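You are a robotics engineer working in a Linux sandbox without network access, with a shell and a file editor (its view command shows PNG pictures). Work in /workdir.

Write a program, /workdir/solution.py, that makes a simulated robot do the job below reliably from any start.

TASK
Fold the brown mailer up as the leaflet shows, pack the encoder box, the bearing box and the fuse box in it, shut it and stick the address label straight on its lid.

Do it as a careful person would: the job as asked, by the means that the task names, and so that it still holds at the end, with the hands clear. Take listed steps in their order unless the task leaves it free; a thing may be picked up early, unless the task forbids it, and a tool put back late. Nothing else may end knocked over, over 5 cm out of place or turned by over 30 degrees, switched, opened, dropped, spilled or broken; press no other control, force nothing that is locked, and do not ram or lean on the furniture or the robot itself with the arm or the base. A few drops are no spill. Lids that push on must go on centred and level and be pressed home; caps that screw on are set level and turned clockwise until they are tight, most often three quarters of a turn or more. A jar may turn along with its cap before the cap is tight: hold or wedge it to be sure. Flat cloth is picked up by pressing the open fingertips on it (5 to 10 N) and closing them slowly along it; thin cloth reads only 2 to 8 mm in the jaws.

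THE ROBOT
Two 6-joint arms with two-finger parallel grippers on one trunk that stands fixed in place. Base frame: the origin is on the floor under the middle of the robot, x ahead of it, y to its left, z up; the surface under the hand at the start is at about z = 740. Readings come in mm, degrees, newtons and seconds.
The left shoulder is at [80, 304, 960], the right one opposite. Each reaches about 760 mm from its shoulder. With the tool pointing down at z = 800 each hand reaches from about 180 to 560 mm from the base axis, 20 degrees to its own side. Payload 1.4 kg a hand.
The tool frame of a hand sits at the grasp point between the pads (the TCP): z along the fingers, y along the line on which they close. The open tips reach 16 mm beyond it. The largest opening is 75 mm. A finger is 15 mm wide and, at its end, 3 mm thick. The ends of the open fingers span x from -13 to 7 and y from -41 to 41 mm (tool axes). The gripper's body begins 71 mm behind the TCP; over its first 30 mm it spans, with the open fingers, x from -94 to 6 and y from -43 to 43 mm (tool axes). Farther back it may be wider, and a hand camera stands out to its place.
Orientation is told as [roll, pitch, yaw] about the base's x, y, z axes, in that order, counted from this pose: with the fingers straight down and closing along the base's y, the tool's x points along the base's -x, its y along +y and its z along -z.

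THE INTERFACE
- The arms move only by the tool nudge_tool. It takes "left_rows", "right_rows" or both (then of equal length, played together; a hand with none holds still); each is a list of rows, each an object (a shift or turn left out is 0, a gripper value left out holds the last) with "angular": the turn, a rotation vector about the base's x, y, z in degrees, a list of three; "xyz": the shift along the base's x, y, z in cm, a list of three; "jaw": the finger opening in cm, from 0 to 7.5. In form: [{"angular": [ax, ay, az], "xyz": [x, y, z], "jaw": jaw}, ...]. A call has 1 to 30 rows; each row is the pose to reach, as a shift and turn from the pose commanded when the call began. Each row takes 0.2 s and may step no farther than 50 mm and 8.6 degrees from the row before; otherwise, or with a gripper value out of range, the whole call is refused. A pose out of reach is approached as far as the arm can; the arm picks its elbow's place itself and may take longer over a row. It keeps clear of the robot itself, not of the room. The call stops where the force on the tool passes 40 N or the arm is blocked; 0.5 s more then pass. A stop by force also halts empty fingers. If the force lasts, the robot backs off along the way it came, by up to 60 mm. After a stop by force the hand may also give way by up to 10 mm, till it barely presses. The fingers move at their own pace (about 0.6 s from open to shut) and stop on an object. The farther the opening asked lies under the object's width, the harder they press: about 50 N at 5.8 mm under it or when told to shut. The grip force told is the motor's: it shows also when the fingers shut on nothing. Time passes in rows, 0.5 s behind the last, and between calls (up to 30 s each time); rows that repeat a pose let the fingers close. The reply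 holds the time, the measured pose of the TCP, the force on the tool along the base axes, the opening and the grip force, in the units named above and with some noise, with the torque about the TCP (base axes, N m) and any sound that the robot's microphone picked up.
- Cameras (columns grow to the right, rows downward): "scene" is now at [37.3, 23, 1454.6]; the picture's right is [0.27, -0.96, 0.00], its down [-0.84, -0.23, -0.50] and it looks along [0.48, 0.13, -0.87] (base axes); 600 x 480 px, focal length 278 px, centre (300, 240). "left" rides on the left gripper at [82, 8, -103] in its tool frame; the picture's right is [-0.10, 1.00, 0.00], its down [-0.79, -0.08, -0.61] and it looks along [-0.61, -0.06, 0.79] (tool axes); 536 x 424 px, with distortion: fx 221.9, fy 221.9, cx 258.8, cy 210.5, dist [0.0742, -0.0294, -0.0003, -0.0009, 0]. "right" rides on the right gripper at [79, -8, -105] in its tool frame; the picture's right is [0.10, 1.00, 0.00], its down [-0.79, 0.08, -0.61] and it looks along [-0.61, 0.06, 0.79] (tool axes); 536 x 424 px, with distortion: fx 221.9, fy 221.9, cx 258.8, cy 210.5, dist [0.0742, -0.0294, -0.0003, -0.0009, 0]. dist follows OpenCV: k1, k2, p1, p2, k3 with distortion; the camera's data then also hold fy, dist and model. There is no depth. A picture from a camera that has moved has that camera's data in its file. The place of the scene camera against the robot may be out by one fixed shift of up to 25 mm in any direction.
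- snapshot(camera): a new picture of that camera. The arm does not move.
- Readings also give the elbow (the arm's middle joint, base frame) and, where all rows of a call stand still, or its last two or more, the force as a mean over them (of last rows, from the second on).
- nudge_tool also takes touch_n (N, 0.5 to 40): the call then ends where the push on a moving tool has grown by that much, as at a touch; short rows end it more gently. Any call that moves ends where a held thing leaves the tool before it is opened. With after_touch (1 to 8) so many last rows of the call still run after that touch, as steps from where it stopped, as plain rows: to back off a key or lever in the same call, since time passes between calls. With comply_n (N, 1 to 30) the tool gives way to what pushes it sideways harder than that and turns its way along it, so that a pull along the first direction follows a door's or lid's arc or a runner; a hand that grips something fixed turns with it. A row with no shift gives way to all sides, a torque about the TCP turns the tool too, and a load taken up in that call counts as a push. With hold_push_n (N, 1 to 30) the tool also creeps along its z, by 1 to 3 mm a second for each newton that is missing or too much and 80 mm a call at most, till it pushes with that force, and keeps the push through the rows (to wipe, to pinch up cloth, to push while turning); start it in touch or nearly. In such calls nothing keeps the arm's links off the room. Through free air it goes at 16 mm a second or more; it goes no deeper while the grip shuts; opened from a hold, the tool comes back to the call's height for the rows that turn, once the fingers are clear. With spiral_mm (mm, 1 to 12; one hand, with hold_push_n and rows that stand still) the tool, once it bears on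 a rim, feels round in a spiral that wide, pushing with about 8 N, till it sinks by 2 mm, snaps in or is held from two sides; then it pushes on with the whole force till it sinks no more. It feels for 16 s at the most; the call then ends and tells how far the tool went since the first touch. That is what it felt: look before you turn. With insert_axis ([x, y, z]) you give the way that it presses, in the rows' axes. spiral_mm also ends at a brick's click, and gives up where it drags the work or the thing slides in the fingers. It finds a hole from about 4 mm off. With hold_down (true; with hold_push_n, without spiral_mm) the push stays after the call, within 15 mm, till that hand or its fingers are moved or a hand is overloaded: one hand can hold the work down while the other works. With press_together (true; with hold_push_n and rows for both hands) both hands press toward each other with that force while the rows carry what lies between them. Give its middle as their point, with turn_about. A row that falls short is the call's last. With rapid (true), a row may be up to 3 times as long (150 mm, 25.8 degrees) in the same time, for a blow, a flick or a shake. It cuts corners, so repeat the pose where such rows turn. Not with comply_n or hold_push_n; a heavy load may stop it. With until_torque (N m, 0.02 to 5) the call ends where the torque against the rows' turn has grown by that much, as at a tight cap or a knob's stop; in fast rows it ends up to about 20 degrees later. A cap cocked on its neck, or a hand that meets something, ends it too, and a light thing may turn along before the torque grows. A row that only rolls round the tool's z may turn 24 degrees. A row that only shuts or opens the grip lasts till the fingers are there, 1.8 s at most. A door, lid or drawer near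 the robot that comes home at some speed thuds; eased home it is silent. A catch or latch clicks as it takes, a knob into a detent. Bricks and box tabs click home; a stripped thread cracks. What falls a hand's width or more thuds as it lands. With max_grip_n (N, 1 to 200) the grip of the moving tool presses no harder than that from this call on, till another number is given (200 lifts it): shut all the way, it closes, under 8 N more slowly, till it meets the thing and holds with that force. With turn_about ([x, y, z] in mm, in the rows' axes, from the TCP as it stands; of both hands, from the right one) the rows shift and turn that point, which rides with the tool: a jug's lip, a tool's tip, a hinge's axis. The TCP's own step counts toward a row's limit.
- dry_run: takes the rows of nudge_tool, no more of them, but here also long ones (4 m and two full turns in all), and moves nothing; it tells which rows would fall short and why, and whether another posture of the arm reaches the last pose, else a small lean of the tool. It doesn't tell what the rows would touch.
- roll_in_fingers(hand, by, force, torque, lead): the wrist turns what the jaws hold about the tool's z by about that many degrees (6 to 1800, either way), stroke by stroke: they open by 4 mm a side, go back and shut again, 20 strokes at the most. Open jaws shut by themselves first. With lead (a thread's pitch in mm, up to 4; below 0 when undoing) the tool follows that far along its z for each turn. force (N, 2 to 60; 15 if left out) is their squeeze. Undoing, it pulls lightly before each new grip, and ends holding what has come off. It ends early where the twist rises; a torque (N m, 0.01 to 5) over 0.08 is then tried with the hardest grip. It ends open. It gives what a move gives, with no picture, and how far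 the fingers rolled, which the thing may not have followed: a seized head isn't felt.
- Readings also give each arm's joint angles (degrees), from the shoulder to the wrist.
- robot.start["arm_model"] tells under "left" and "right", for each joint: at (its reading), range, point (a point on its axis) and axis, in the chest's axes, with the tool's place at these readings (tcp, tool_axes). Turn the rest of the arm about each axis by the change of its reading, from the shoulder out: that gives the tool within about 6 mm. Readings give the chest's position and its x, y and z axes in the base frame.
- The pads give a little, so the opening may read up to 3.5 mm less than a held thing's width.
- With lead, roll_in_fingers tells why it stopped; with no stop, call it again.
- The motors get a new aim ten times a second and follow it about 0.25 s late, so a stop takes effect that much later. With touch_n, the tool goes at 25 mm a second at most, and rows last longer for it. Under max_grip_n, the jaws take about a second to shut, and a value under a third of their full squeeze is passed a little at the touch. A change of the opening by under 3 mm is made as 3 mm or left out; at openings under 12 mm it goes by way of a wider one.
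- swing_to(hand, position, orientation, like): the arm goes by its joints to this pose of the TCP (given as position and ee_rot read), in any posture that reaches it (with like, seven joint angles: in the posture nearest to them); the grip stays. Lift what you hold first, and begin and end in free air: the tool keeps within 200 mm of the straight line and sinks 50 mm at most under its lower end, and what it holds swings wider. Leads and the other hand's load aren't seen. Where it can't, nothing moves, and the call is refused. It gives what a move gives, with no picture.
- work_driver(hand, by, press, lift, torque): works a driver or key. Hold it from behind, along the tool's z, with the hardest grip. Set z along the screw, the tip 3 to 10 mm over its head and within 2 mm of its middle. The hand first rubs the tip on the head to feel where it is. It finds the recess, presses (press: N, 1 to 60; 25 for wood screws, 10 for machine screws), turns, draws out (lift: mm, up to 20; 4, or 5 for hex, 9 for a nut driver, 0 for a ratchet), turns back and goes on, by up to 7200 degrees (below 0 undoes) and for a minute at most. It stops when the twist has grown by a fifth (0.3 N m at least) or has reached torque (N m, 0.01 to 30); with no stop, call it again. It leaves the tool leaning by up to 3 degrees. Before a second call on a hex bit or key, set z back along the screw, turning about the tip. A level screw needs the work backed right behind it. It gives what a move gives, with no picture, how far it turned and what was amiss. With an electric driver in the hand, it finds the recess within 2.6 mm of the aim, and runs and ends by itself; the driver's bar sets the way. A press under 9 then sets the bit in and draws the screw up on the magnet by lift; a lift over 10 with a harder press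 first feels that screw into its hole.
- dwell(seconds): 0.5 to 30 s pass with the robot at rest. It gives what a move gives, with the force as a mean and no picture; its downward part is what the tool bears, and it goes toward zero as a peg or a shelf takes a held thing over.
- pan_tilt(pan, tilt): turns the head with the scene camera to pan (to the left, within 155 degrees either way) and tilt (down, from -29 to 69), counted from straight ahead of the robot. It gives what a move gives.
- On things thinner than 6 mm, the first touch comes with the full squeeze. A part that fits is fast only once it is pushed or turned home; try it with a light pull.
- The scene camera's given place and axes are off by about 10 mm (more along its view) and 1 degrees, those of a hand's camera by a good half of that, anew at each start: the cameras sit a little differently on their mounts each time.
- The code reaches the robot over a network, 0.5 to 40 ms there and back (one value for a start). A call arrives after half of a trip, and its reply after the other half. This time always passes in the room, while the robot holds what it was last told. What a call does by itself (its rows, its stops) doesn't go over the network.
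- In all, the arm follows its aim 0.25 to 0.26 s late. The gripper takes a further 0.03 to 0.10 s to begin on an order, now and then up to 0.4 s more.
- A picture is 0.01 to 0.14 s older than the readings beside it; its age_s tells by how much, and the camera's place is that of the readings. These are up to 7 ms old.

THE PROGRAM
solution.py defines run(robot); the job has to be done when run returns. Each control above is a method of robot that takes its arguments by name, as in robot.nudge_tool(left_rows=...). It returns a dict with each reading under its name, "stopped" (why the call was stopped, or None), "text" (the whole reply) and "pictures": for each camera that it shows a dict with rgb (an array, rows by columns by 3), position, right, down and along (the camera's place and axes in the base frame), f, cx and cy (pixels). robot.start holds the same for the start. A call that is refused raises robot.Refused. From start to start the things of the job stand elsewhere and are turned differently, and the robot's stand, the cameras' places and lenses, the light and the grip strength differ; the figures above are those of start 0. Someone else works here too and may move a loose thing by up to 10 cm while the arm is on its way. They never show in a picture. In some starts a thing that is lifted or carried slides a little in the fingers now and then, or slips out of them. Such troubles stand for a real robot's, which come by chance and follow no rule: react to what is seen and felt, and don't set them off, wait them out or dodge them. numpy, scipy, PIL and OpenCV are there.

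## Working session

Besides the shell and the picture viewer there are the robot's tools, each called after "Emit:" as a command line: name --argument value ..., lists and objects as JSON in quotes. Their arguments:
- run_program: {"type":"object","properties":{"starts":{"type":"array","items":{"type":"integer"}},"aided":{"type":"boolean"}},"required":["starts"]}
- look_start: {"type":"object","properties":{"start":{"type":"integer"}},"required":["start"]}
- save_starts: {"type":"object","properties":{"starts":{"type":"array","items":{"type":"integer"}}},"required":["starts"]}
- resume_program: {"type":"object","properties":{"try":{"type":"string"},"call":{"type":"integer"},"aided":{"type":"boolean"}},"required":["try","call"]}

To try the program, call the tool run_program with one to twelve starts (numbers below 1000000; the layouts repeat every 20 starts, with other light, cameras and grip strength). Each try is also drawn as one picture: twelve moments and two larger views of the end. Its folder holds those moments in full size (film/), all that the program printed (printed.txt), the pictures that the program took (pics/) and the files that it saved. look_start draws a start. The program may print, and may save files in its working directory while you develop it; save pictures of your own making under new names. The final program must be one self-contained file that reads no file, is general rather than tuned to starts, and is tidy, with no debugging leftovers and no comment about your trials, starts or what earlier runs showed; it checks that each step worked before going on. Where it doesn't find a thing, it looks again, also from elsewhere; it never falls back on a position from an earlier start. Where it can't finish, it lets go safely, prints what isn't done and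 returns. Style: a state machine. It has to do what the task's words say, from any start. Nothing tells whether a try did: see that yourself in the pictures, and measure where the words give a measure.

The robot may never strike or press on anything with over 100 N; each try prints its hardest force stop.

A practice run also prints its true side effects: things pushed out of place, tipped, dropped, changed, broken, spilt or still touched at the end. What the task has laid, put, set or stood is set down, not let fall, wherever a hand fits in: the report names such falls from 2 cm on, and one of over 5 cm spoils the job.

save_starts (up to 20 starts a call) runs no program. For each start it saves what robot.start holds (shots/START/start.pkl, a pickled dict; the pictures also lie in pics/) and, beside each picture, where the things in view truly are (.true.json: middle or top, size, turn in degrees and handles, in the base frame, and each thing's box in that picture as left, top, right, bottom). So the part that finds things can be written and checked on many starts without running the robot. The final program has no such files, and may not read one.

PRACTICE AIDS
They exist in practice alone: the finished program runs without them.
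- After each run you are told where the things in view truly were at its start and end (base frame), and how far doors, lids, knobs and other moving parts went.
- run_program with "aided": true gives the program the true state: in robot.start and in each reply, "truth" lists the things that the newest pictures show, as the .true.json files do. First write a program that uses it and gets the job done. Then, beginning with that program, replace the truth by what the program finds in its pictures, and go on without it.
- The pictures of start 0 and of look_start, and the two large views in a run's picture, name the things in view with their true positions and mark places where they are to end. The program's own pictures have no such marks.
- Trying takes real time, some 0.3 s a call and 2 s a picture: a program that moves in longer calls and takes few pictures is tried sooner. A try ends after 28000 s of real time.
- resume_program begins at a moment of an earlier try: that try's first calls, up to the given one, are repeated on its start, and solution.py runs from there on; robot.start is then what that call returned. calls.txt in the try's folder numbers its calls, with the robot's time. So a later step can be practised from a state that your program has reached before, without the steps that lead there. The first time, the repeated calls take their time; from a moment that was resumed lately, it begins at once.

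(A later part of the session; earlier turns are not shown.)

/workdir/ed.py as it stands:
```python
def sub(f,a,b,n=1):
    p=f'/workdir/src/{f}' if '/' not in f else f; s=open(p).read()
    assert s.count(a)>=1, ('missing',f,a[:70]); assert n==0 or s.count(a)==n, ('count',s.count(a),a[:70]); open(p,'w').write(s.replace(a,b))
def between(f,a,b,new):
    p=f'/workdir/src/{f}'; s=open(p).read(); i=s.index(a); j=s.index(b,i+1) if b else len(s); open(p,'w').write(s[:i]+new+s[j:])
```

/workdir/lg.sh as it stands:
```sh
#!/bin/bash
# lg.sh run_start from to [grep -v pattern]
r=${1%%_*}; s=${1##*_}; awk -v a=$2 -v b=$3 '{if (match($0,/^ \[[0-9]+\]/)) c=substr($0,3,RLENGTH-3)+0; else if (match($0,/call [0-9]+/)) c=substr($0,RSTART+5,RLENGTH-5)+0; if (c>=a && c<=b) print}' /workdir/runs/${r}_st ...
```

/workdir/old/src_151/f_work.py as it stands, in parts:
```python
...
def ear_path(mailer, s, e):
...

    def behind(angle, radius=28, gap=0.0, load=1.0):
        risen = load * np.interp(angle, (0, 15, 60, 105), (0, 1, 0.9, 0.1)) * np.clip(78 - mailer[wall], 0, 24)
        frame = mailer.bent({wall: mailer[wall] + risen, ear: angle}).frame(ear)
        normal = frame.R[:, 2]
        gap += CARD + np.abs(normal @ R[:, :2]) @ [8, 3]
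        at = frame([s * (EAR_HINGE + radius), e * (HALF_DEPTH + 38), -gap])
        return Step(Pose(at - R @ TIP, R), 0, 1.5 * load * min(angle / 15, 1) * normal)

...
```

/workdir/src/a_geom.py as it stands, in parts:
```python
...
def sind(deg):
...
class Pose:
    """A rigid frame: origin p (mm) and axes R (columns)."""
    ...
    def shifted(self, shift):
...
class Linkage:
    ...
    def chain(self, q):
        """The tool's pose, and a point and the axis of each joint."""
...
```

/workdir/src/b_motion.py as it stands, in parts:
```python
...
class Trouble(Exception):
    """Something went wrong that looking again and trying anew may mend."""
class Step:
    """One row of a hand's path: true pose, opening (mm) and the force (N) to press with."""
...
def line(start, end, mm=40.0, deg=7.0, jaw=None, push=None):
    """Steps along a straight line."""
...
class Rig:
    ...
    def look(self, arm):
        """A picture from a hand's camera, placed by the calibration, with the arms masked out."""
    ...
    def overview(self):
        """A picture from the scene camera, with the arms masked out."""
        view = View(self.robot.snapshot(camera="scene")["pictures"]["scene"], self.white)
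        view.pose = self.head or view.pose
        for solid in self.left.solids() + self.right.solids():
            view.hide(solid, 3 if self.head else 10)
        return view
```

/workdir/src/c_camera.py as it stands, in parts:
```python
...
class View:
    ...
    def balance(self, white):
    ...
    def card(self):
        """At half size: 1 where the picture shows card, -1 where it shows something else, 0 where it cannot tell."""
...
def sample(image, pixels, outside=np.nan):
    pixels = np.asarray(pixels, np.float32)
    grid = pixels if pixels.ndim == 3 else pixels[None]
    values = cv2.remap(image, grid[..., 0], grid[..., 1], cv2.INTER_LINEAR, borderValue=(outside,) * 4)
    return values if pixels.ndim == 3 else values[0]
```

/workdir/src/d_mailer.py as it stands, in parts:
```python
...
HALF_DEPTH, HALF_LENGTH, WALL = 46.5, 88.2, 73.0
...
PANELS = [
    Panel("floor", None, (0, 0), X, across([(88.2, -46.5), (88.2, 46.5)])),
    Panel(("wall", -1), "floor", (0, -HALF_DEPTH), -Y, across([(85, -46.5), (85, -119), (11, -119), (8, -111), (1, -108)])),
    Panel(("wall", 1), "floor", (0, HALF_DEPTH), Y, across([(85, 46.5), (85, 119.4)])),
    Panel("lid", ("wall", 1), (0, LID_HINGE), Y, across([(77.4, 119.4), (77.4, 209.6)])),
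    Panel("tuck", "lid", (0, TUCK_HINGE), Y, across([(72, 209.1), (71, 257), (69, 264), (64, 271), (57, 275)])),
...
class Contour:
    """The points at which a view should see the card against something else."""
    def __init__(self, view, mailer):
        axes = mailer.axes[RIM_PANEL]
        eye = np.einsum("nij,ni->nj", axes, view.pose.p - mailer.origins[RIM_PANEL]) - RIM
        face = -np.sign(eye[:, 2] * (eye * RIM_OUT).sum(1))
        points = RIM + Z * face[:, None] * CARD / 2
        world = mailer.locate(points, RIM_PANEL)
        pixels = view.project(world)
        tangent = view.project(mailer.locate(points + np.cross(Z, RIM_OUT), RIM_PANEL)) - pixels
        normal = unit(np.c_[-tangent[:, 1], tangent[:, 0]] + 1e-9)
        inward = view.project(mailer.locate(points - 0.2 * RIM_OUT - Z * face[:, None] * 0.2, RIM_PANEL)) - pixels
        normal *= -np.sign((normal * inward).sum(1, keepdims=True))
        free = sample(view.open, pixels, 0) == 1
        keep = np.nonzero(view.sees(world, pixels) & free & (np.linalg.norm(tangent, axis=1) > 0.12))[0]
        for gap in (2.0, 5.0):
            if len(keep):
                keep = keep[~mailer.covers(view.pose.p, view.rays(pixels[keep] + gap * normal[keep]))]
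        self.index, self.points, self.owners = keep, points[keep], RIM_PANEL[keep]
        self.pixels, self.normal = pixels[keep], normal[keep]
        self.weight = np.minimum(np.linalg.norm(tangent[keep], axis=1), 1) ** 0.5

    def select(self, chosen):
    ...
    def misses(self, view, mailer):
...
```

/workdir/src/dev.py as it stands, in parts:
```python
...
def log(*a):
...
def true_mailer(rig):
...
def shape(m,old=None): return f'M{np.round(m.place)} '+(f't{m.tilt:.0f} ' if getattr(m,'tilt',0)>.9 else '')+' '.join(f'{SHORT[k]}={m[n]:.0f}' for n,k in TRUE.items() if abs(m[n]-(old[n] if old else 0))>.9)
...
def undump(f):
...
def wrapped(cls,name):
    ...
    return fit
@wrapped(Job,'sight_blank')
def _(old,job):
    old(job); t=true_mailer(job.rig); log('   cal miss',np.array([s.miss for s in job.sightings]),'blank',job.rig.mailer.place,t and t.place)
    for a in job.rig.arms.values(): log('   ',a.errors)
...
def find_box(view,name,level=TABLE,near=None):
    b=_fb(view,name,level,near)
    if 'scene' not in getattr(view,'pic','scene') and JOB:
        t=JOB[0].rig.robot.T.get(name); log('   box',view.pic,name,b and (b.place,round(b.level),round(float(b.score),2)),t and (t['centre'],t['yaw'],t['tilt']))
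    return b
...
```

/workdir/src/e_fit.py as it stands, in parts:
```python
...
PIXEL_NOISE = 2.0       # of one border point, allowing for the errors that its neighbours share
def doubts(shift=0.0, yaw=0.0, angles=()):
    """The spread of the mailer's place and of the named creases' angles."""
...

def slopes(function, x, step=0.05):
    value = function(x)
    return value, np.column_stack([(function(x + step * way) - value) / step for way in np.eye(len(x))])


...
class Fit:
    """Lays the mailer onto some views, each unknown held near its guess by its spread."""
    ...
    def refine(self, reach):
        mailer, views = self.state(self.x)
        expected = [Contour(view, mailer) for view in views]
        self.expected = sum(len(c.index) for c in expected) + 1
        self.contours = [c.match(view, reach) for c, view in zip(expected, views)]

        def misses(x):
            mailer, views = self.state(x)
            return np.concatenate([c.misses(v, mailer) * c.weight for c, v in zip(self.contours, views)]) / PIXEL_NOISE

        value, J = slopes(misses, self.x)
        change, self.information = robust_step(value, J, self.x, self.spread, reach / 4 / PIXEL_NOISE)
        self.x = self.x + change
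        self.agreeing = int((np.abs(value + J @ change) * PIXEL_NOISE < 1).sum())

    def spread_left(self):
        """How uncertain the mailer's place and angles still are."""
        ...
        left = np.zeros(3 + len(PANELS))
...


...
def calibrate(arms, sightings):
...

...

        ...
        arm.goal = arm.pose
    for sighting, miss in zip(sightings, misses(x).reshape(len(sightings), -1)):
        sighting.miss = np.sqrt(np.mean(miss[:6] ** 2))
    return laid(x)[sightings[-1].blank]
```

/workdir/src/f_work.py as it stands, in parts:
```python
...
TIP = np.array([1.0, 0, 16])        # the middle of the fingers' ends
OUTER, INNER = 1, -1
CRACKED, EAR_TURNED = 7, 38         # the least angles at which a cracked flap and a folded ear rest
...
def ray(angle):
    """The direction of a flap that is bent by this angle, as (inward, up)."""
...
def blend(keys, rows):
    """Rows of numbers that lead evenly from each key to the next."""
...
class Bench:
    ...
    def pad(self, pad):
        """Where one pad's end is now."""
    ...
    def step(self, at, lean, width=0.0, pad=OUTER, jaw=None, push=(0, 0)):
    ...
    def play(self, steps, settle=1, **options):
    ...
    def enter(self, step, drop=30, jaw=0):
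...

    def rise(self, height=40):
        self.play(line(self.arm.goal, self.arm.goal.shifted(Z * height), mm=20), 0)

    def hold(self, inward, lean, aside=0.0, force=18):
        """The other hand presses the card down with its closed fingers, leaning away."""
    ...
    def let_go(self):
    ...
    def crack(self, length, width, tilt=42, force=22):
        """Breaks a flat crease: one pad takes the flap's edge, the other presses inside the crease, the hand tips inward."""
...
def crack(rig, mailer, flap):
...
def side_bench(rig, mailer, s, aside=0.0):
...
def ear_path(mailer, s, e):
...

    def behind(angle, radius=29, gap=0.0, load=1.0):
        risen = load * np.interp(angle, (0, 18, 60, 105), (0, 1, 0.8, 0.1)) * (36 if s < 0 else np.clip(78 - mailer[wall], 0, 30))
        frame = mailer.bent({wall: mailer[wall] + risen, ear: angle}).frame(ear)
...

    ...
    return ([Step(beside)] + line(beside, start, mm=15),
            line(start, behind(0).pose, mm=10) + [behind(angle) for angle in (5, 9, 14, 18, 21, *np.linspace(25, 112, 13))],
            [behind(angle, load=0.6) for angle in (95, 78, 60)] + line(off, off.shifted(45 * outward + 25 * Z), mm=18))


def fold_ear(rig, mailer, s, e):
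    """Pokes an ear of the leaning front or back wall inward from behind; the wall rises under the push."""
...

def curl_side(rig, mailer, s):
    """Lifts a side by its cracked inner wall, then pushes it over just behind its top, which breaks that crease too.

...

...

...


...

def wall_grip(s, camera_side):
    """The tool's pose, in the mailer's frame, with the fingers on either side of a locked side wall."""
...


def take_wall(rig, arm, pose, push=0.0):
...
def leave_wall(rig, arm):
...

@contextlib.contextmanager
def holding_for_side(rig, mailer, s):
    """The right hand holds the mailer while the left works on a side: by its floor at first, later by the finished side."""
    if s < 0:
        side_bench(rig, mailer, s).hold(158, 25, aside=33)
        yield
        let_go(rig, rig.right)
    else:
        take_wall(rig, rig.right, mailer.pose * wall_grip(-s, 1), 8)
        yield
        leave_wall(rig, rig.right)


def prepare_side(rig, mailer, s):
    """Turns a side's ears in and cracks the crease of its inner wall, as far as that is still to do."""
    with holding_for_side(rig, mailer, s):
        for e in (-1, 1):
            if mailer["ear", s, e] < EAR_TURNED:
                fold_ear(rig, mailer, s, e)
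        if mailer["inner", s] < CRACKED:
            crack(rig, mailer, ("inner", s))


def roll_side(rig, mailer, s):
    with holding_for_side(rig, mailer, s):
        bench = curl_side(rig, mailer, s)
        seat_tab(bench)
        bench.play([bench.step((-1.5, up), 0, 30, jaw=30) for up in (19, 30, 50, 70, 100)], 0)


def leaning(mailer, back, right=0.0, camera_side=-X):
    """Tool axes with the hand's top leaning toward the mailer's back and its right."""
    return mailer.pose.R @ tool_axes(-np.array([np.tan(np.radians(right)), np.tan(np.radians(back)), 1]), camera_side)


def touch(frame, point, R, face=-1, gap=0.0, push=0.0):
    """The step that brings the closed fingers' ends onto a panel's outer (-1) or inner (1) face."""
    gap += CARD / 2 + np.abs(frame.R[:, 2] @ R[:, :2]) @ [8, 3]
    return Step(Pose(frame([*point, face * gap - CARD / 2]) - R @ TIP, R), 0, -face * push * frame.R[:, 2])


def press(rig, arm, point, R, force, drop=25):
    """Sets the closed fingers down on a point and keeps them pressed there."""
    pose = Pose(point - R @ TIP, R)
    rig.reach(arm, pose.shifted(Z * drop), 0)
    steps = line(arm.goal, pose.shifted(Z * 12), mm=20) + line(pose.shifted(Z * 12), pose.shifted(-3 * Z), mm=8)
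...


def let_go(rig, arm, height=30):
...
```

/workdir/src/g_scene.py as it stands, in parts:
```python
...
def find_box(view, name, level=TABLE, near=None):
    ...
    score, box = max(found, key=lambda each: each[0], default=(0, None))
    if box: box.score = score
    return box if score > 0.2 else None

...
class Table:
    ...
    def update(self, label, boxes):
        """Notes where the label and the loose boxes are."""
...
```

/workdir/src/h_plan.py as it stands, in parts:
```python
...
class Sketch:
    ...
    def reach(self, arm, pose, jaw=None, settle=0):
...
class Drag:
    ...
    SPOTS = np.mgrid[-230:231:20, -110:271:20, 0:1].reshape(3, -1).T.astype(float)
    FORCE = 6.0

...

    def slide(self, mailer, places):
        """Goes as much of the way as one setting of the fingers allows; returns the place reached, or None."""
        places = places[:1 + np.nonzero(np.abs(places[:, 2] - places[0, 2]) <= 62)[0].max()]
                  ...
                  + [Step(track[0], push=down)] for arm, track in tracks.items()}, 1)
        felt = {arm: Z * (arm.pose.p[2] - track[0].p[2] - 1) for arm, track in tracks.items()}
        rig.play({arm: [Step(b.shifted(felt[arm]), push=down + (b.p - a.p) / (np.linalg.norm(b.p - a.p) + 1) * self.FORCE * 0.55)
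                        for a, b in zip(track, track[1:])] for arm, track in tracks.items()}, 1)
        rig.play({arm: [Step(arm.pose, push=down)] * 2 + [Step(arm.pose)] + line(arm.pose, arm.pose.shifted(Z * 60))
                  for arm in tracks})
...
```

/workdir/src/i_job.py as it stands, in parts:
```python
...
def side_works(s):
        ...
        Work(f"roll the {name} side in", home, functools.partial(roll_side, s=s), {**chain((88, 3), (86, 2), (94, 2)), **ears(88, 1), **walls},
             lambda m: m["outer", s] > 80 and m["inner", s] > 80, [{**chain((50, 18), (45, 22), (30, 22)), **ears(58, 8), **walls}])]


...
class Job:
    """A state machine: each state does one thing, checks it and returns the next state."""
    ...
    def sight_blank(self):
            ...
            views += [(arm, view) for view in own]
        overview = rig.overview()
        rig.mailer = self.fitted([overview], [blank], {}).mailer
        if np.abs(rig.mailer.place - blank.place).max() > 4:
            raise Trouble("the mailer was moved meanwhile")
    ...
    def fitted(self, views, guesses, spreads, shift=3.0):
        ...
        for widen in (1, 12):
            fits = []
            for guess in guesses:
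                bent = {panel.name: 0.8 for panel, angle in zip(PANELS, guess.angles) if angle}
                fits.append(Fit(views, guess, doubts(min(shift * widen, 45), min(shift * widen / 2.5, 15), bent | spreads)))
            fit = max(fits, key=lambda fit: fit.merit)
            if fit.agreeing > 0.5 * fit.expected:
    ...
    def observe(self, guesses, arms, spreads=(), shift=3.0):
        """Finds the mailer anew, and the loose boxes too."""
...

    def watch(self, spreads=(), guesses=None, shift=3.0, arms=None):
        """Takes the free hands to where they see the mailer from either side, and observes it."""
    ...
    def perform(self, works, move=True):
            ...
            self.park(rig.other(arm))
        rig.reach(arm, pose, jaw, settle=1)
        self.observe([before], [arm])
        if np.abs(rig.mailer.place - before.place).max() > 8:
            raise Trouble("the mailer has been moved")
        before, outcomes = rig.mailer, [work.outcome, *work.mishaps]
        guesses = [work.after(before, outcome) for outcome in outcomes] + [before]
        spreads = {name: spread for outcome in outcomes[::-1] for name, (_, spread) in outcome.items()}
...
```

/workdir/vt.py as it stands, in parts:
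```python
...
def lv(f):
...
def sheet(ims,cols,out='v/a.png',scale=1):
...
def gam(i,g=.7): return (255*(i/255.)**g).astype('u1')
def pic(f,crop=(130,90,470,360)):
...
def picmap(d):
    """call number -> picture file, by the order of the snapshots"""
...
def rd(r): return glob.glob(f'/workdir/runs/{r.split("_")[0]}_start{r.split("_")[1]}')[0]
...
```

```bash
cd /workdir; W=220 ./lg.sh 152_6 60 200 'crack:' | head -40; cat > t22.py <<'EOF'
from vt import *
def refit(r,c,show=True):
    d=rd(r); views,guesses,spreads,shift,t=undump(f'{d}/fit_{c}.pkl'); pm=picmap(d); vs=[]
    for v in views:
        w=lv(pm[int(v.pic.split('_')[0])]); w.balance(v.white); w.pose,w.doubt=v.pose,v.doubt; w.open=np.unpackbits(v.mask,axis=1)[:,:w.open.shape[1]].astype('f4'); vs.append(w)
    return vs,guesses,spreads,shift,t
def draw(vs,m,out='v/a.png',scale=1):
    ims=[]
    for v in vs:
        im=gam(v.rgb).copy(); im[v.open<1]//=2
        for p in Contour(v,m).pixels: cv2.circle(im,tuple(np.round(p).astype(int)),1,(0,255,0),-1)
        ims.append(im)
    sheet(ims,len(ims),out,scale)
if __name__=='__main__':
    vs,g,sp,sh,t=refit(sys.argv[1],int(sys.argv[2]))
    for w in (1,12):
        for x in g:
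            f=Fit(vs,x,doubts(min(sh*w,45),min(sh*w/2.5,15),{p.name:.8 for p,a in zip(PANELS,x.angles) if a}|sp)); print(w,f.agreeing,f.expected,round(f.merit),shape(f.mailer))
    print('true',shape(t)); draw(f.views,f.mailer,scale=.9)
EOF
python3 t22.py 152_6 165
```

```text
 [60] take_box: l[117,-205,-1] e[4,1,-1] w73.6 
 [61] take_box: l[113,-204,-1] e[1,2,-1] w53.6 
 [62] take_box: l[113,-204,-2] e[1,2,-2] w47.8 
 [63] take_box: l[113,-205,36] e[0,1,-4] w47.8 
 [65] leave_box: l[-22,-496,-3] e[11,5,-2] w47.8 
 [66] leave_box: l[-31,-509,52] e[3,-8,-2] w69.7 
== centre call 66 t=113 real=162 M[438 -82 167] 
 WAY cost 788 best goal 11@[380 60 0] ('Drag', 'left', array([0., 0., 0])) [380 60 0]
 [69] slide: l[115,-90,0] e[5,0,0] r[-108,169,0] e[2,-1,0] |l f-:Rfe0 f+:Rfe-1 |r f-:Lw-1 f+:Lw-0
 [70] slide: l[109,-98,0] e[0,-2,1] r[-96,180,0] e[4,2,1] M[441 -82 113] |l f-:Rfe0 f+:Rfe-1 |r f-:Lw-1 f+:Lw-0
 [71] slide: l[98,-105,64] e[-12,4,4] r[-99,173,63] e[-7,-2,3] |l 
 [76] SEE 3v 841/935 d[0.6 4.5 0.1] 
 WAY cost 638 best goal 11@[380 60 0] ('Drag', 'left', array([0., 0., 0])) [380 60 0]
 [79] slide: l[134,13,0] e[4,2,0] r[-210,-7,0] e[0,3,0] |l f-:Ro-0 f+:Ro-1 |r f-:Li-0 f+:Li-0
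 STOP 80 stopped in row 13 (right hand): the force on the tool passed its limit at 40 N (the readings are from after the stop); the commanded pose is now the measured on
 [80] slide: l[138,1,1] e[0,0,0] r[-196,81,-2] e[0,0,0] M[462 -52 76] |l f-:Ro-0 f+:Ro-0
!! TROUBLE centre a move was cut short (stopped in row 13 (right hand): the force on the tool passed its limit at 40 N (the readings are from after the stop); the commanded pose is now the measured one)
 [81] free_hands: l[142,11,66] e[2,6,-3] 
 [82] free_hands: r[-207,73,67] e[-8,-1,-1] 
 resync right
 resync left
 [91] SEE 3v 756/837 d[-0.6 5.5 1 ] 
== centre call 91 t=162 real=238 M[462 -52 76] 
 WAY cost 558 best goal 11@[380 60 0] ('Drag', 'left', array([0., 0., 0])) [380 60 0]
 [94] slide: l[110,174,0] e[0,4,0] r[-110,-86,1] e[0,4,1] |l f-:Rw-0 f+:Rw-1 |r f-:Lfe0 f+:Lfe0
 [95] slide: l[136,166,-1] e[1,-3,1] r[-123,-61,0] e[-1,1,1] M[408 19 22] |l f-:Rw-1 f+:Rw-1 |r f-:Lfe-0 f+:Lfe0
 [96] slide: l[142,160,65] e[-1,-8,6] r[-113,-61,64] e[5,-8,3] |l 
 [101] SEE 3v 908/963 d[-0.6 3.5 0.9] 
 WAY cost 382 best goal 11@[380 60 0] ('Drag', 'left', array([0., 0., 0])) [380 45 0]
 [104] slide: l[-17,193,1] e[-7,3,1] r[-71,-90,1] e[-1,0,1] |l f-:Lid0 f+:Lid0 |r f-:F0 f+:F1
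 [105] slide: l[-9,195,0] e[3,0,0] r[-94,-77,1] e[2,2,1] M[399 39 4] |l f-:Lid-0 f+:Lid-0 |r f-:F0 f-:Lfe0 f+:F1 f+:Lfe0
 [106] slide: l[1,194,69] e[8,-4,9] r[-83,-72,65] e[12,2,5] |l 
 [111] SEE 3v 838/929 d[-2.1 3.5 0.6] 
 [114] SEE 1v 365/414 d[-1.3 3.7 0.6] 
 [145] SEE 1v 364/414 d[-0.9 3.8 0.6] 
 cal miss [1 1.3 0.9 0.5 0.3 3.3 5.4 0.8 0.7 0.8 0.6 0.4 0.3 0.5 1.5 0.5 1.5 1.4 0.6 0.5 0.4 0.9 0.8 0.6 0.6 0.5 0.6 0.7] blank [396.4 43.9 4.9] [399 39 4]
 [-0.3 -0.1 0.3 3 0.8 -0.2 8.6 1.1 -3.8 -0.4 -0.9 0 -4.4 -1.6 -1.9 -0.1 -1.1 0.4]
 [0.1 -0.1 0.3 -2.4 -1.7 1.6 -8 -1.2 -1 -0 -1 0 3.7 -1.7 -6.2 1.1 0 -0.1]
== fold0 crack the tuck flap call 145 t=259 real=383 M[399 39 4] 
 [148] SEE 2v 451/532 d[-2.7 3.6 0.7] 
1 65 202 17377 M[400.  30.   4.] T=19
12 56 192 19015 M[420.   5.  -0.] T=19
true M[401.  26.   5.] T=18
```

View /workdir/v/a.png

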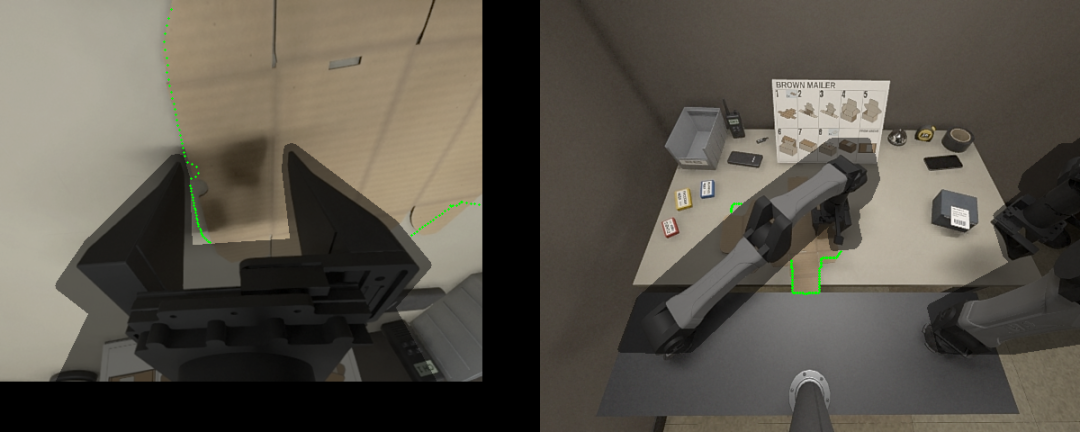

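```bash
cd /workdir; python3 - <<'EOF'
from ed import *
# empty samples
sub('c_camera.py',"""    grid = pixels if pixels.ndim == 3 else pixels[None]
""","""    if not pixels.size:
        return np.zeros(pixels.shape[:-1] + image.shape[2:])
    grid = pixels if pixels.ndim == 3 else pixels[None]
""")
# points before a dark ground cannot be told
sub('d_mailer.py',"""        free = sample(view.open, pixels, 0) == 1
""","""        free = (sample(view.open, pixels, 0) == 1) & (sample(view.shade, pixels + 4 * normal, 0) > 0.3)
""")
sub('d_mailer.py',"""        self.weight = np.minimum(np.linalg.norm(tangent[keep], axis=1), 1) ** 0.5
""","""        self.scale = np.linalg.norm(tangent[keep], axis=1)          # pixels to the millimetre
        self.weight = np.minimum(self.scale, 1) ** 0.5
""")
sub('e_fit.py',"""        self.agreeing = int((np.abs(value + J @ change) * PIXEL_NOISE < 1).sum())
""","""        leeway = np.maximum(np.concatenate([c.scale for c in self.contours]), 1)
        self.agreeing = int((np.abs(value + J @ change) * PIXEL_NOISE < leeway).sum())
""")
between('e_fit.py','    def spread_left','\n# ---','')
sub('e_fit.py',"""    for sighting, miss in zip(sightings, misses(x).reshape(len(sightings), -1)):
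        sighting.miss = np.sqrt(np.mean(miss[:6] ** 2))
""","")
sub('dev.py',"log('   cal miss',np.array([s.miss for s in job.sightings]),'blank'","log('   cal',len(job.sightings),'blank'")
sub('g_scene.py',"    if box: box.score = score\n","")
sub('dev.py',",round(b.level),round(float(b.score),2))",",round(b.level))")

# ears
sub('f_work.py',"""np.interp(angle, (0, 18, 60, 105), (0, 1, 0.8, 0.1)) * (36 if s < 0 else np.clip(78 - mailer[wall], 0, 30))""",
"""np.interp(angle, (0, 15, 60, 105), (0, 1, 0.9, 0.1)) * np.clip(77 - mailer[wall], 0, 26)""")
sub('f_work.py',"radius=29, gap=0.0","radius=28, gap=0.0")
sub('f_work.py',"(5, 9, 14, 18, 21, *np.linspace(25, 112, 13))","(4, 8, 12, 16, 20, *np.linspace(25, 112, 13))")
between('f_work.py','def curl_side','def wall_grip','''def curl_side(bench):
    """Lifts a side by its cracked inner wall, then pushes it over just behind its top, which breaks that crease too.

    The finger slides toward the top only while the side is slack: under load it would fold the inner wall alone."""
    def behind(outer, top, inner, radius, width=0.0, force=0.0):
        angle = outer + top + inner
        normal = ray(angle + 90)
        at = WALL * ray(outer) + 7 * ray(outer + top) + radius * ray(angle) - normal * (1.5 + 3 * abs(sind(angle + 43)))
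        return bench.step(np.maximum(at, [-999, 1.5]), 43, width, INNER, width, normal * force)

    lift = [(0, 0, 0, 88, 0, 0), (0, 0, 0, 60, 0, 0), (15, 4, 15, 58, 0, 0.4), (42, 6, 19, 58, 0, 0.5), (74, 8, 22, 59, 0, 0.6)]
    deeper = [lift[-1], (44, 0, 10, 55, 0, 0), (46, 0, 10, 19, 0, 0)]
    over = [deeper[-1], (66, 3, 13, 19, 20, 0.3), (87, 5, 17, 20, 46, 0.5), (99, 9, 22, 22, 48, 0.5)]
    bench.enter(behind(*lift[0]))
    for keys in (lift, deeper, over):
        bench.play([behind(*row) for row in blend(keys, 4)])
    bench.lead([(24, 92, 43, 48), (39, 78, 35, 54), (36, 62, 20, 48)])


def regain_side(bench, outer):
    """Takes a side that is already curled over between the open fingers."""
    def behind(angle, radius, lean, width):
        return bench.step(ray(angle) * radius - ray(angle + 90) * 4, lean, width, jaw=width)

    keys = [(outer - 4, 55, 43, 75), (75, 52, 35, 66)]
    start = behind(*keys[0]).pose
    bench.rig.reach(bench.arm, start.shifted(-45 * start.R[:, 2]), 75)
    bench.play(line(bench.arm.goal, start, mm=12) + [behind(*row) for row in blend(keys, 6)])
    bench.lead([(*bench.pad(INNER), 35, 66), (36, 62, 20, 48)], 5)


def seat_tab(bench):
    """Pinches the doubled wall near its foot until its tab stands over the slot, and strokes it down till it clicks."""
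    on = lambda up, width, push=0, inward=-1.5: bench.step((inward, up), 0, width, jaw=width, push=(0, -push))
    bench.lead([(36, 62, 20, 48), (37, 45, 8, 46), (41, 26, 0, 47), (43, 11, 0, 48)])
    for _ in range(3):
        bench.play([on(11, width, 0, inward) for width, inward in blend([(48, -5), (16, -1.5)], 7)] + [on(15, 16), on(19, 16)])
        if bench.arm.width < 19:
            break
        bench.play([on(up, 48, 0, -5) for up in (19, 19, 19, 15, 11, 11)])
    clicks = bench.rig.clicks
    for width in (9, 10, 8, 9, 7, 9):
        clicked = bench.rig.clicks > clicks
        bench.play([on(up, width, push) for up, push in ((19, 1), (16, 2), (13, 3), (9, 4), (6, 5))], 2)
        bench.play([on(up, 16) for up in (10, 14, 19)])
        if clicked:
            break
    bench.play([on(up, 30) for up in (19, 30, 50, 70, 100)], 0)


''')
sub('f_work.py',"""    def rise(self, height=40):""","""    def lead(self, keys, rows=3):
        \"\"\"Moves the inner pad from key to key; the keys are (inward, up, lean, opening).\"\"\"
        for pair in zip(keys, keys[1:]):
            self.play([self.step((inward, up), lean, width, INNER, width) for inward, up, lean, width in blend(pair, rows)])

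    def rise(self, height=40):""")
between('f_work.py','@contextlib.contextmanager','def leaning','''@contextlib.contextmanager
def holding_for_side(rig, mailer, s, astride=False):
    """The right hand holds the mailer while the left works on a side: by the finished side or, before that, by the floor.

    Set astride the floor, the open fingers also keep the front and back walls from rising too far."""
    if s > 0:
        take_wall(rig, rig.right, mailer.pose * wall_grip(-s, 1), 8)
    elif astride:
        press(rig, rig.right, mailer.pose([50, 0, 0]), leaning(mailer, 0, 25, X), 18, 70, 75)
    else:
        side_bench(rig, mailer, s).hold(158, 25, aside=33)
    yield
    if s > 0:
        leave_wall(rig, rig.right)
    else:
        let_go(rig, rig.right, 70 if astride else 30)


def prepare_side(rig, mailer, s):
    """Turns a side's ears in and cracks the crease of its inner wall, as far as that is still to do."""
    with holding_for_side(rig, mailer, s, True):
        for e in (-1, 1):
            if mailer["ear", s, e] < EAR_TURNED:
                fold_ear(rig, mailer, s, e)
        if mailer["inner", s] < CRACKED:
            crack(rig, mailer, ("inner", s))


def roll_side(rig, mailer, s):
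    bench = side_bench(rig, mailer, s, 5 * s)
    with holding_for_side(rig, mailer, s):
        if mailer["top", s] + mailer["inner", s] > 70:
            regain_side(bench, mailer["outer", s])
        else:
            curl_side(bench)
        seat_tab(bench)


''')
sub('f_work.py','''def press(rig, arm, point, R, force, drop=25):
    """Sets the closed fingers down on a point and keeps them pressed there."""
    pose = Pose(point - R @ TIP, R)
    rig.reach(arm, pose.shifted(Z * drop), 0)''','''def press(rig, arm, point, R, force, drop=25, jaw=0):
    """Sets the fingers down on a point and keeps them pressed there."""
    pose = Pose(point - R @ TIP, R)
    rig.reach(arm, pose.shifted(Z * drop), jaw)''')
sub('i_job.py',"""[{**chain((50, 18), (45, 22), (30, 22)), **ears(58, 8), **walls}])]""",
"""
             [{**chain((48, 14), (top, 16), (inner, 16)), **ears(58, 8), **walls} for top, inner in ((85, 25), (45, 50), (10, 20))])]""")
sub('i_job.py',"""m["inner", s] > 80, \n""","""m["inner", s] > 80,\n""")
# drag
between('h_plan.py',"        felt = {arm: Z *","        rig.play({arm: [Step(arm.pose, push=down)] * 2","""        for first in range(0, len(places) - 1, 5):
            rig.play({arm: self.stroke(arm, track[first:first + 6]) for arm, track in tracks.items()})
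""")
sub('h_plan.py',"""    def slide(self, mailer, places):
        \"\"\"Goes as much""","""    def stroke(self, arm, track):
        \"\"\"Steps along a piece of track, at the height at which the fingers feel the card.\"\"\"
        felt = Z * (arm.pose.p[2] - track[0].p[2] - 1)
        return [Step(b.shifted(felt), push=self.FORCE * (0.55 * (b.p - a.p) / (np.linalg.norm(b.p - a.p) + 1) - Z))
                for a, b in zip(track, track[1:])]

    def slide(self, mailer, places):
        \"\"\"Goes as much""")
sub('h_plan.py',"FORCE = 6.0","FORCE = 7.0")
# pre-look
sub('i_job.py',"""        rig.reach(arm, pose, jaw, settle=1)
        self.observe([before], [arm])
        if np.abs(rig.mailer.place - before.place).max() > 8:
            raise Trouble("the mailer has been moved")
""","""        rig.reach(arm, pose, jaw, settle=1)
        if not self.still_there(arm):
            self.watch(shift=12)
            if np.abs(rig.mailer.place - before.place).max() > 12:
                raise Trouble("the mailer has been moved")
""")
sub('i_job.py',"""    def watch(self, spreads=()""","""    def still_there(self, arm):
        \"\"\"Tells by a glance from where a hand is whether the mailer lies as it was last seen.\"\"\"
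        rig = self.rig
        fit = Fit([rig.look(arm), rig.overview()], rig.mailer, doubts(3, 1.2, bent_creases(rig.mailer)))
        if fit.agreeing > 0.5 * fit.expected and np.abs(fit.mailer.place - rig.mailer.place).max() < 7:
            rig.mailer = fit.mailer
        return rig.mailer is fit.mailer

    def watch(self, spreads=()""")
sub('i_job.py',"""            fits = []
            for guess in guesses:
                bent = {panel.name: 0.8 for panel, angle in zip(PANELS, guess.angles) if angle}
                fits.append(Fit(views, guess, doubts(min(shift * widen, 45), min(shift * widen / 2.5, 15), bent | spreads)))
""","""            far = min(shift * widen, 45)
            fits = [Fit(views, guess, doubts(far, far / 2.8, bent_creases(guess) | spreads)) for guess in guesses]
""")
sub('e_fit.py',"""def slopes(""","""def bent_creases(mailer):
    \"\"\"The spreads of the creases that are bent and have been left alone.\"\"\"
    return {panel.name: 0.8 for panel, angle in zip(PANELS, mailer.angles) if angle}


def slopes(""")
sub('i_job.py',"""        overview = rig.overview()
        overview.doubt = np.repeat([3, 0.25], 3)
""","""        overview = rig.overview()
""")
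sub('b_motion.py',"""        view.pose = self.head or view.pose
""","""        if self.head:
            view.pose, view.doubt = self.head, np.repeat([3, 0.25], 3)
""")
sub('dev.py',"""@wrapped(Job,'sight_blank')""","""@wrapped(Job,'still_there')
def _(old,job,arm):
    r=old(job,arm); t=true_mailer(job.rig); d=t and job.rig.mailer.place-t.place; log(f' [{job.rig.robot.n}] GLANCE {r} d{d}'); return r
@wrapped(Job,'sight_blank')""")
EOF
./mk.sh; python3 t22.py 152_6 165; cat > exp.py <<'EOF'
Job.MOST_TRIES=3
DEV.update(stop='fold6')
EOF
./mk.sh; cat runs/152_start[2358]/cks.txt | cut -d' ' -f1,2 | tr '\n' ' '
```

```text
1 64 188 17294 M[399.  30.   5.] T=19
12 60 184 19015 M[420.   5.  -0.] T=19
true M[401.  26.   5.] T=18
3 calibrate 36 clear 66 centre 130 fold0 146 fold1 163 fold2 179 fold3 195 fold4 253 fold4 277 fold4 309 fold5 347 fold5 385 fold5 3 calibrate 36 clear 68 centre 122 fold0 138 fold1 155 fold2 171 fold3 187 fold4 232 fold4 252 fold4 267 fold5 303 fold6 359 fold7 399 fold7 439 fold7 3 calibrate 36 clear 66 centre 110 fold0 126 fold1 143 fold2 159 fold3 175 fold4 233 fold4 273 fold5 304 fold6 356 fold7 392 fold8 423 fold9 452 fold10 470 fold11 498 fold12 518 pack0 551 pack1 583 pack2 602 shut 653 label 
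```

```bash
cd /workdir; ls runs/152_start5/pics | sort -n | tail -6; python3 - <<'EOF'
from vt import *
d=rd('152_5'); pm=picmap(d); ks=sorted(pm)[-3:]; print(ks)
sheet([pic(pm[k],(230,130,560,390)) for k in ks],3,scale=.8)
EOF
ls runs | tail -30 | tr '\n' ' '; cat old/exp_label.py | head -60
```

```text
696_right.json
696_right.png
701_scene.json
701_scene.png
702_left.json
702_left.png
[659, 664, 665]
147_start0 147_start1 147_start2 147_start3 147_start4 147_start5 147_start6 147_start7 147_start8 147_start9 148_start0 148_start4 148_start7 149_start0 149_start2 149_start3 149_start5 149_start6 149_start8 150_start6 151_start5 152_start1 152_start2 152_start3 152_start5 152_start6 153_start0 153_start1 153_start2 154_start0 def lab(rig):
    t=truth(rig.robot.last).get('address label'); M=now(rig).pose
    return t and f"label {M.inv()(t['centre'])} y{wrap(t['yaw']-M.yaw):.1f} t{t['tilt']} { {k:v for k,v in t.items() if k not in ('centre','yaw','tilt','name','box','size')} }"
def main(robot):
    robot,rig,*_=resume(robot); L,R=rig.left,rig.right
    m=now(rig); cs=-1
    top=WALL-1
    def at(v,z,tilt=48,jaw=None,w=0):
        A=m.pose.R@tool_axes([0,sind(tilt),-cosd(tilt)],cs*X)
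        return Step(Pose(m.pose([20,v,top+z])+m.pose.R@[0,cosd(tilt),sind(tilt)]*w/2-A@TIP,A),jaw)
    for a in (45,40,34,26,16,6):
        rig.play({R:line(R.goal,at(34-57*cosd(a),57*sind(a)).pose,mm=4)},2); print(lab(rig))
    rig.look(R); robot.snapshot(camera='scene')
    press(rig,L,m.pose([20,15,top]),leaning(m,18,-25),5); print(lab(rig)); done(rig,'held')
    rig.play({R:[at(-23,6,jaw=w,w=w) for w in (5,10,14)]},2); print(lab(rig))
    for k in (10,20,30,45):
        rig.play({R:line(R.goal,at(-23-k,6,w=14).pose,mm=5)},2); print(lab(rig))
    rig.look(R); rig.go(R,R.goal.shifted(40*Z)); let_go(rig,L); park(rig); done(rig,'laid'); print(lab(rig))
```

View /workdir/v/a.png

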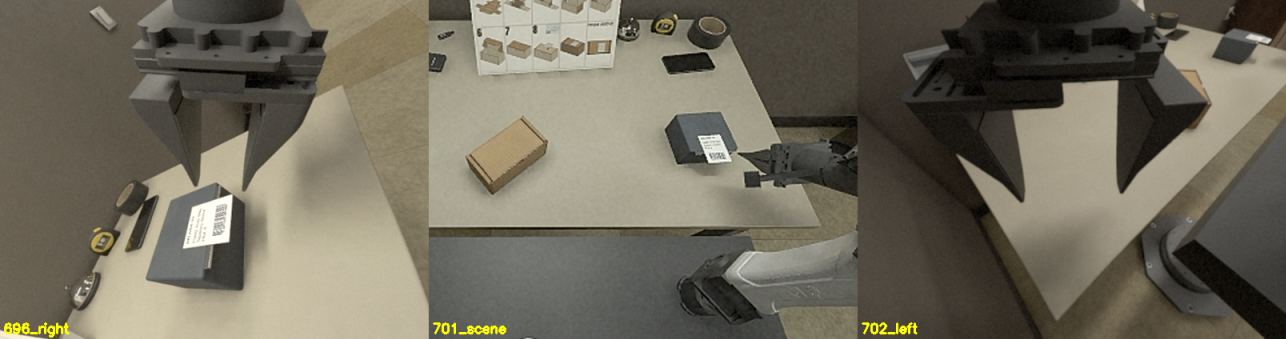

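```bash
cd /workdir; grep -l "left the tool" runs/*/log.txt runs/*/printed.txt; grep -h -B4 -A6 "left the tool" runs/149_start8/log.txt | cut -c1-200 | head -40; cat fake.py | head -70
```

```text
runs/149_start2/log.txt
runs/149_start8/log.txt
runs/152_start3/log.txt
runs/152_start5/log.txt
runs/013_start4/printed.txt
runs/036_start4/printed.txt
runs/038_start4/printed.txt
runs/057_start4/printed.txt
runs/061_start4/printed.txt
runs/081_start4/printed.txt
runs/083_start4/printed.txt
runs/086_start4/printed.txt
runs/087_start4/printed.txt
runs/102_start4/printed.txt
runs/113_start4/printed.txt
runs/115_start4/printed.txt
runs/128_start4/printed.txt
runs/142_start4/printed.txt
 [52] take_box: l[228,-214,2] e[-1,1,0] w61.5  |l 
 [53] take_box: l[228,-214,3] e[-1,0,1] w47.6  |l 
 [54] take_box: l[228,-214,3] e[-1,1,1] w41.5  |l 
 [55] take_box: l[228,-216,47] e[0,-1,0] w41.5  |l 
   STOP 56 stopped in row 7 (left hand): the held thing left the tool; the commanded pose is now the measured one
!! TROUBLE clear the left hand holds 0 mm instead of 36 to 45
END clear 0 0 t=92 M[494.   6. 116.] 
import solution as S, sys, pickle, io
from vt import *
class Fake:
    class Refused(Exception): pass
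    def __init__(s,start):
        s.start=dict(pickle.load(open(f'shots/{start}/start.pkl','rb'))); s.o={k:v for k,v in s.start.items() if k not in('pictures','truth')}; s.o['text']=''; s.o['stopped']=None
        s.P={a:Pose(s.o[a+'_position'],from_rpy(s.o[a+'_ee_rot'])) for a in SIDES}
    def nudge_tool(s,**k):
        for a in SIDES:
            if a+'_rows' in k:
                rows=k[a+'_rows']; r=rows[-1]; s.P[a]=s.P[a].nudged(np.r_[np.array(r['xyz'])*10,r['angular']]); n=len(rows)
                s.o[a+'_position']=s.P[a].p; s.o[a+'_ee_rot']=Rotation.from_matrix(s.P[a].R@FINGERS_DOWN.T).as_euler('xyz',degrees=True)
                for r in rows:
                    if 'jaw' in r: s.o[a+'_grip_width']=r['jaw']*10
        s.o['clock']+=.2*n+.5; return dict(s.o)
    def dwell(s,seconds): s.o['clock']+=seconds; return dict(s.o)
S.PLAY[:]=1e-3; S.BACKLASH[:]=0; S.PLAY_PER_LOAD[:]=0; S.DROOP[:]=0; S.STIFFNESS[:]*=1
S.Rig.expect=lambda *a:None
def obs(job,guesses,arms,spreads=(),shift=3): job.rig.mailer=guesses[0]
S.Job.observe=obs; S.Job.sight_blank=lambda j:None; S.Job.lies_inside=lambda *a:True; S.Rig.look=lambda r,a:None
S.find_box=lambda v,n,level=0,near=None:S.JOB[0].rig.table.boxes[n]; S.Job.find_label=lambda j:j.rig.table.label; S.find_label=lambda v:S.JOB[0].rig.table.label
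S.checkpoint=lambda *a:None; S.DEV.update(stop=None,abort=True)
for s in map(int,sys.argv[1:]):
    p,t=undump(glob.glob(f'runs/*_start{s}/survey.pkl')[0]); v=View(p); t={**tru(s),**t}
    v.balance(v.table_colour([440,0,740],(130,450))); o=t['brown mailer']; TB=Mailer([*o['centre'][:2],o['yaw']])
    v.doubt=np.array([15.]*3+[1.]*3); v=Fit([v],TB,doubts()).views[0]
    S.LOG[0]=open(f'v/fake{s}.txt','w'); r=Counting(Fake(s)); r.T={}; job=Job(r); S.JOB[:]=[job]; rig=job.rig; t0=time.time(); S.T0[0]=t0
    rig.play({a:line(a.goal,parked(a),jaw=75) for a in rig.arms.values()})
    for solid in rig.left.solids()+rig.right.solids(): v.hide(solid,10)
    rig.mailer=TB; rig.head=v.pose; rig.table=Table(v,TB,find_label(v),{n:find_box(v,n) for n in GOODS}); job.state='clear'
    try: job.run()
    except SystemExit: pass
    L=open(f'v/fake{s}.txt').read()
    print(s,job.state,job.fold_number,f't={r.clock:.0f} cpu={time.time()-t0:.0f} calls={r.n}','ways',L.count('WAY'),'LOW',L.count('LOW'),'ROUTE',L.count('ROUTE'),flush=True)
```

```bash
cd /workdir; W=150 ./lg.sh 152_5 498 620 'take_wall\|leave_wall\|take_box' | grep -v '^ \[.*\(bend_tuck\)' | cut -c1-150 | head -50
```

```text
 [498] SEE 3v 1144/1258 d[3 1.2 -0.1] Lid=-35/-33 T=15/15 Lt=86/89 Li=94/90! Rt=86/88 Ri=94/91 Rw=94/92
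== fold12 bend the tuck flap call 498 t=909 real=1546 M[398 50 -53] F=89 B=89 Lid=-33 T=15 Lo=90 Lt=89 Li=90 Lfe=89 Lbe=89 Lw=93 Ro=90 Rt=88 Ri=91 Rfe
 [501] SEE 2v 467/483 d[2.3 1.6 -0.4] Lt=87/89 Li=95/90! Rt=86/88 Ri=94/91 Rw=94/92
 [518] SEE 3v 1137/1264 d[3.4 0.3 -0.2] Lid=-52/-52 T=61/60 Lt=87/89 Li=95/90! Rt=86/88 Ri=94/91 Rw=94/92
== pack0 call 518 t=949 real=1643 M[402 50 -54] F=90 B=89 Lid=-52 T=60 Lo=90 Lt=89 Li=90 Lfe=89 Lbe=89 Lw=93 Ro=90 Rt=88 Ri=91 Rfe=89 Rbe=89 Rw=92
 WAY cost 390 best goal 62@[395 15 -50] ('WallGrip', 'right', array([34 , -46.5, 65.5])) [410 30 -410]
 [523] slide: r[31,-46,49] e[-2,1,-1] w2.8 M[406 32 -51] |r f-:F0 f+:F-1
 [529] SEE 3v 1112/1222 d[3 1.3 0.7] F=89/90 Lt=87/89 Li=95/90! Rt=86/88 Ri=94/91 Rfe=87/89 Rw=94/92
 ROUTE left penalty [0 2753 0] ends [20 20]
 box 532_left encoder box (array([431.4, 509.4, 30.2]), 741, 0.81) ([430.0, 509.0, 748.0], 30.0, 0)
 box 534_left encoder box (array([430.6, 510 , 30.3]), 741, 0.79) ([430.0, 509.0, 748.0], 30.0, 0)
 [541] SEE 2v 884/903 d[3.5 1.3 0.6] Lt=87/89 Li=95/90! Rt=86/88 Ri=94/91 Rfe=87/89 Rw=94/92
 [543] pack: l[-2,2,109] e[-2,-1,1] w51.6 
 [544] leave_box: l[-2,2,19] e[-2,-1,3] w51.6 |l f-:F-0 f+:B-2 f+:Lid-2
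 [545] leave_box: l[2,1,108] e[2,-1,0] w56.6 M[407 33 -51] F=89
 [546] pack: l[-190,-22,114] e[-1,-4,1] w56.6 
 [551] SEE 3v 1114/1214 d[2.9 0.7 0.2] Lt=87/90 Li=96/90! Lw=95/93 Rt=86/88 Ri=94/91 Rfe=87/89 Rw=94/92
 box 550_left encoder box (array([415.9, 26.7, 127.6]), 743, 0.66) ([410.0, 34.0, 751.0], -51.0, 0)
 box 551_right encoder box (array([413.9, 39 , 127.6]), 743, 0.48) ([410.0, 34.0, 751.0], -51.0, 0)
== pack1 call 551 t=1008 real=1735 M[407 33 -51] F=89 B=89 Lid=-52 T=60 Lo=90 Lt=90 Li=90 Lfe=89 Lbe=89 Lw=93 Ro=90 Rt=88 Ri=91 Rfe=89 Rbe=89 Rw=92
 WAY cost 372 best goal 62@[395 15 -50] ('WallGrip', 'right', array([34 , -46.5, 65.5])) [410 30 -410]
 [556] slide: r[28,-47,51] e[-3,-1,1] w2.8 M[406 30 -50] |r f-:F-0 f+:F0
 [562] SEE 3v 1103/1206 d[2.8 1.2 -0.1] F=89/90 Li=96/90! Lfe=87/89 Lw=95/93 Rt=86/88 Ri=94/91 Rfe=87/89 Rbe=87/89
 box 564_left bearing box (array([548.9, 464.8, 18.8]), 737, 0.87) ([546.0, 462.0, 748.0], -161.0, 0)
 box 566_left bearing box (array([548.4, 462.6, 18.9]), 738, 0.83) ([546.0, 462.0, 748.0], -161.0, 0)
 [573] SEE 2v 877/892 d[3.3 1.1 -0.2] Li=96/90! Lfe=87/89 Lbe=87/89 Lw=95/93 Rt=86/88 Ri=94/91 Rfe=87/89 Rbe=87/89
 [575] pack: l[-1,2,105] e[-1,-1,-3] w47.8 
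 [576] leave_box: l[-5,0,21] e[-5,-3,-2] w47.8 |l f-:F1 f+:B1 f+:Lid1
 [577] leave_box: l[1,2,110] e[1,1,2] w52.8 M[407 31 -51] 
 [578] pack: l[-191,-22,113] e[-2,0,0] w52.8 
 [583] SEE 3v 1119/1230 d[2.8 1 0.4] Li=96/90! Lfe=87/89 Lbe=87/89 Lw=95/93 Rt=86/88 Ri=94/91 Rfe=86/89 Rbe=87/89
 box 582_left bearing box (array([411.5, 28.6, 128.7]), 759, 0.69) ([406.0, 35.0, 767.0], 129.0, 0)
 box 583_right bearing box (array([410 , 40 , 129.9]), 759, 0.49) ([406.0, 35.0, 767.0], 129.0, 0)
== pack2 call 583 t=1057 real=1815 M[407 31 -51] F=90 B=89 Lid=-52 T=60 Lo=90 Lt=90 Li=90 Lfe=89 Lbe=89 Lw=93 Ro=90 Rt=88 Ri=91 Rfe=89 Rbe=89 Rw=92
 box 585_left fuse box (array([322.1, 493.9, 37.3]), 742, 0.79) ([323.0, 493.0, 748.0], -143.0, 0)
 [592] SEE 2v 887/910 d[2.9 1.5 0.3] Li=96/90! Lfe=87/89 Lbe=87/89 Lw=95/93 Rt=86/88 Ri=94/91 Rfe=86/89 Rbe=87/89
 [594] pack: l[-2,5,109] e[-2,2,1] w41.3 
 [595] leave_box: l[-2,4,42] e[-2,1,3] w41.3 
 [596] leave_box: l[3,5,110] e[3,2,2] w47.3 
 [597] pack: l[-193,-18,113] e[-3,-1,0] w47.3 
 [602] SEE 3v 1131/1237 d[3.2 1.3 0.4] Li=96/90! Lfe=87/89 Lbe=87/89 Rt=86/88 Ri=94/91 Rfe=86/89 Rbe=87/89
 box 601_left fuse box (array([416.1, 32.3, 128.7]), 775, 0.69) ([411.0, 35.0, 783.0], 129.0, 0)
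 box 602_right fuse box (array([415.7, 40.1, 128 ]), 775, 0.83) ([411.0, 35.0, 783.0], 129.0, 0)
== shut call 602 t=1084 real=1851 M[407 31 -51] F=90 B=89 Lid=-52 T=60 Lo=90 Lt=90 Li=90 Lfe=89 Lbe=89 Lw=93 Ro=90 Rt=88 Ri=91 Rfe=89 Rbe=89 Rw=92
 [606] SEE 2v 702/741 d[2.9 1.4 0.3] Li=96/90! Lfe=87/89 Lbe=87/89 Rt=86/88 Ri=94/91 Rfe=86/89 Rbe=87/89
 [608] ease_wing: l[-53,61,137] e[-4,1,0] 
 [609] ease_wing: l[-74,56,139] e[-5,-2,-1] M[407 31 -51] Lw=83 |l f-:Lw-1 f+:Lw-1
 [610] ease_wing: l[-50,63,181] e[5,3,2] 
 [615] SEE 3v 1142/1239 d[3 0.9 0.3] Li=97/90! Lfe=87/89 Lbe=87/89 Lw=86/83 Rt=86/88 Ri=94/91 Rfe=86/89 Rbe=87/89
 WAY cost 347 best goal 11@[380 45 -50] ('WallGrip', 'right', array([34 , -46.5, 65.5])) [380 45 -410]
```

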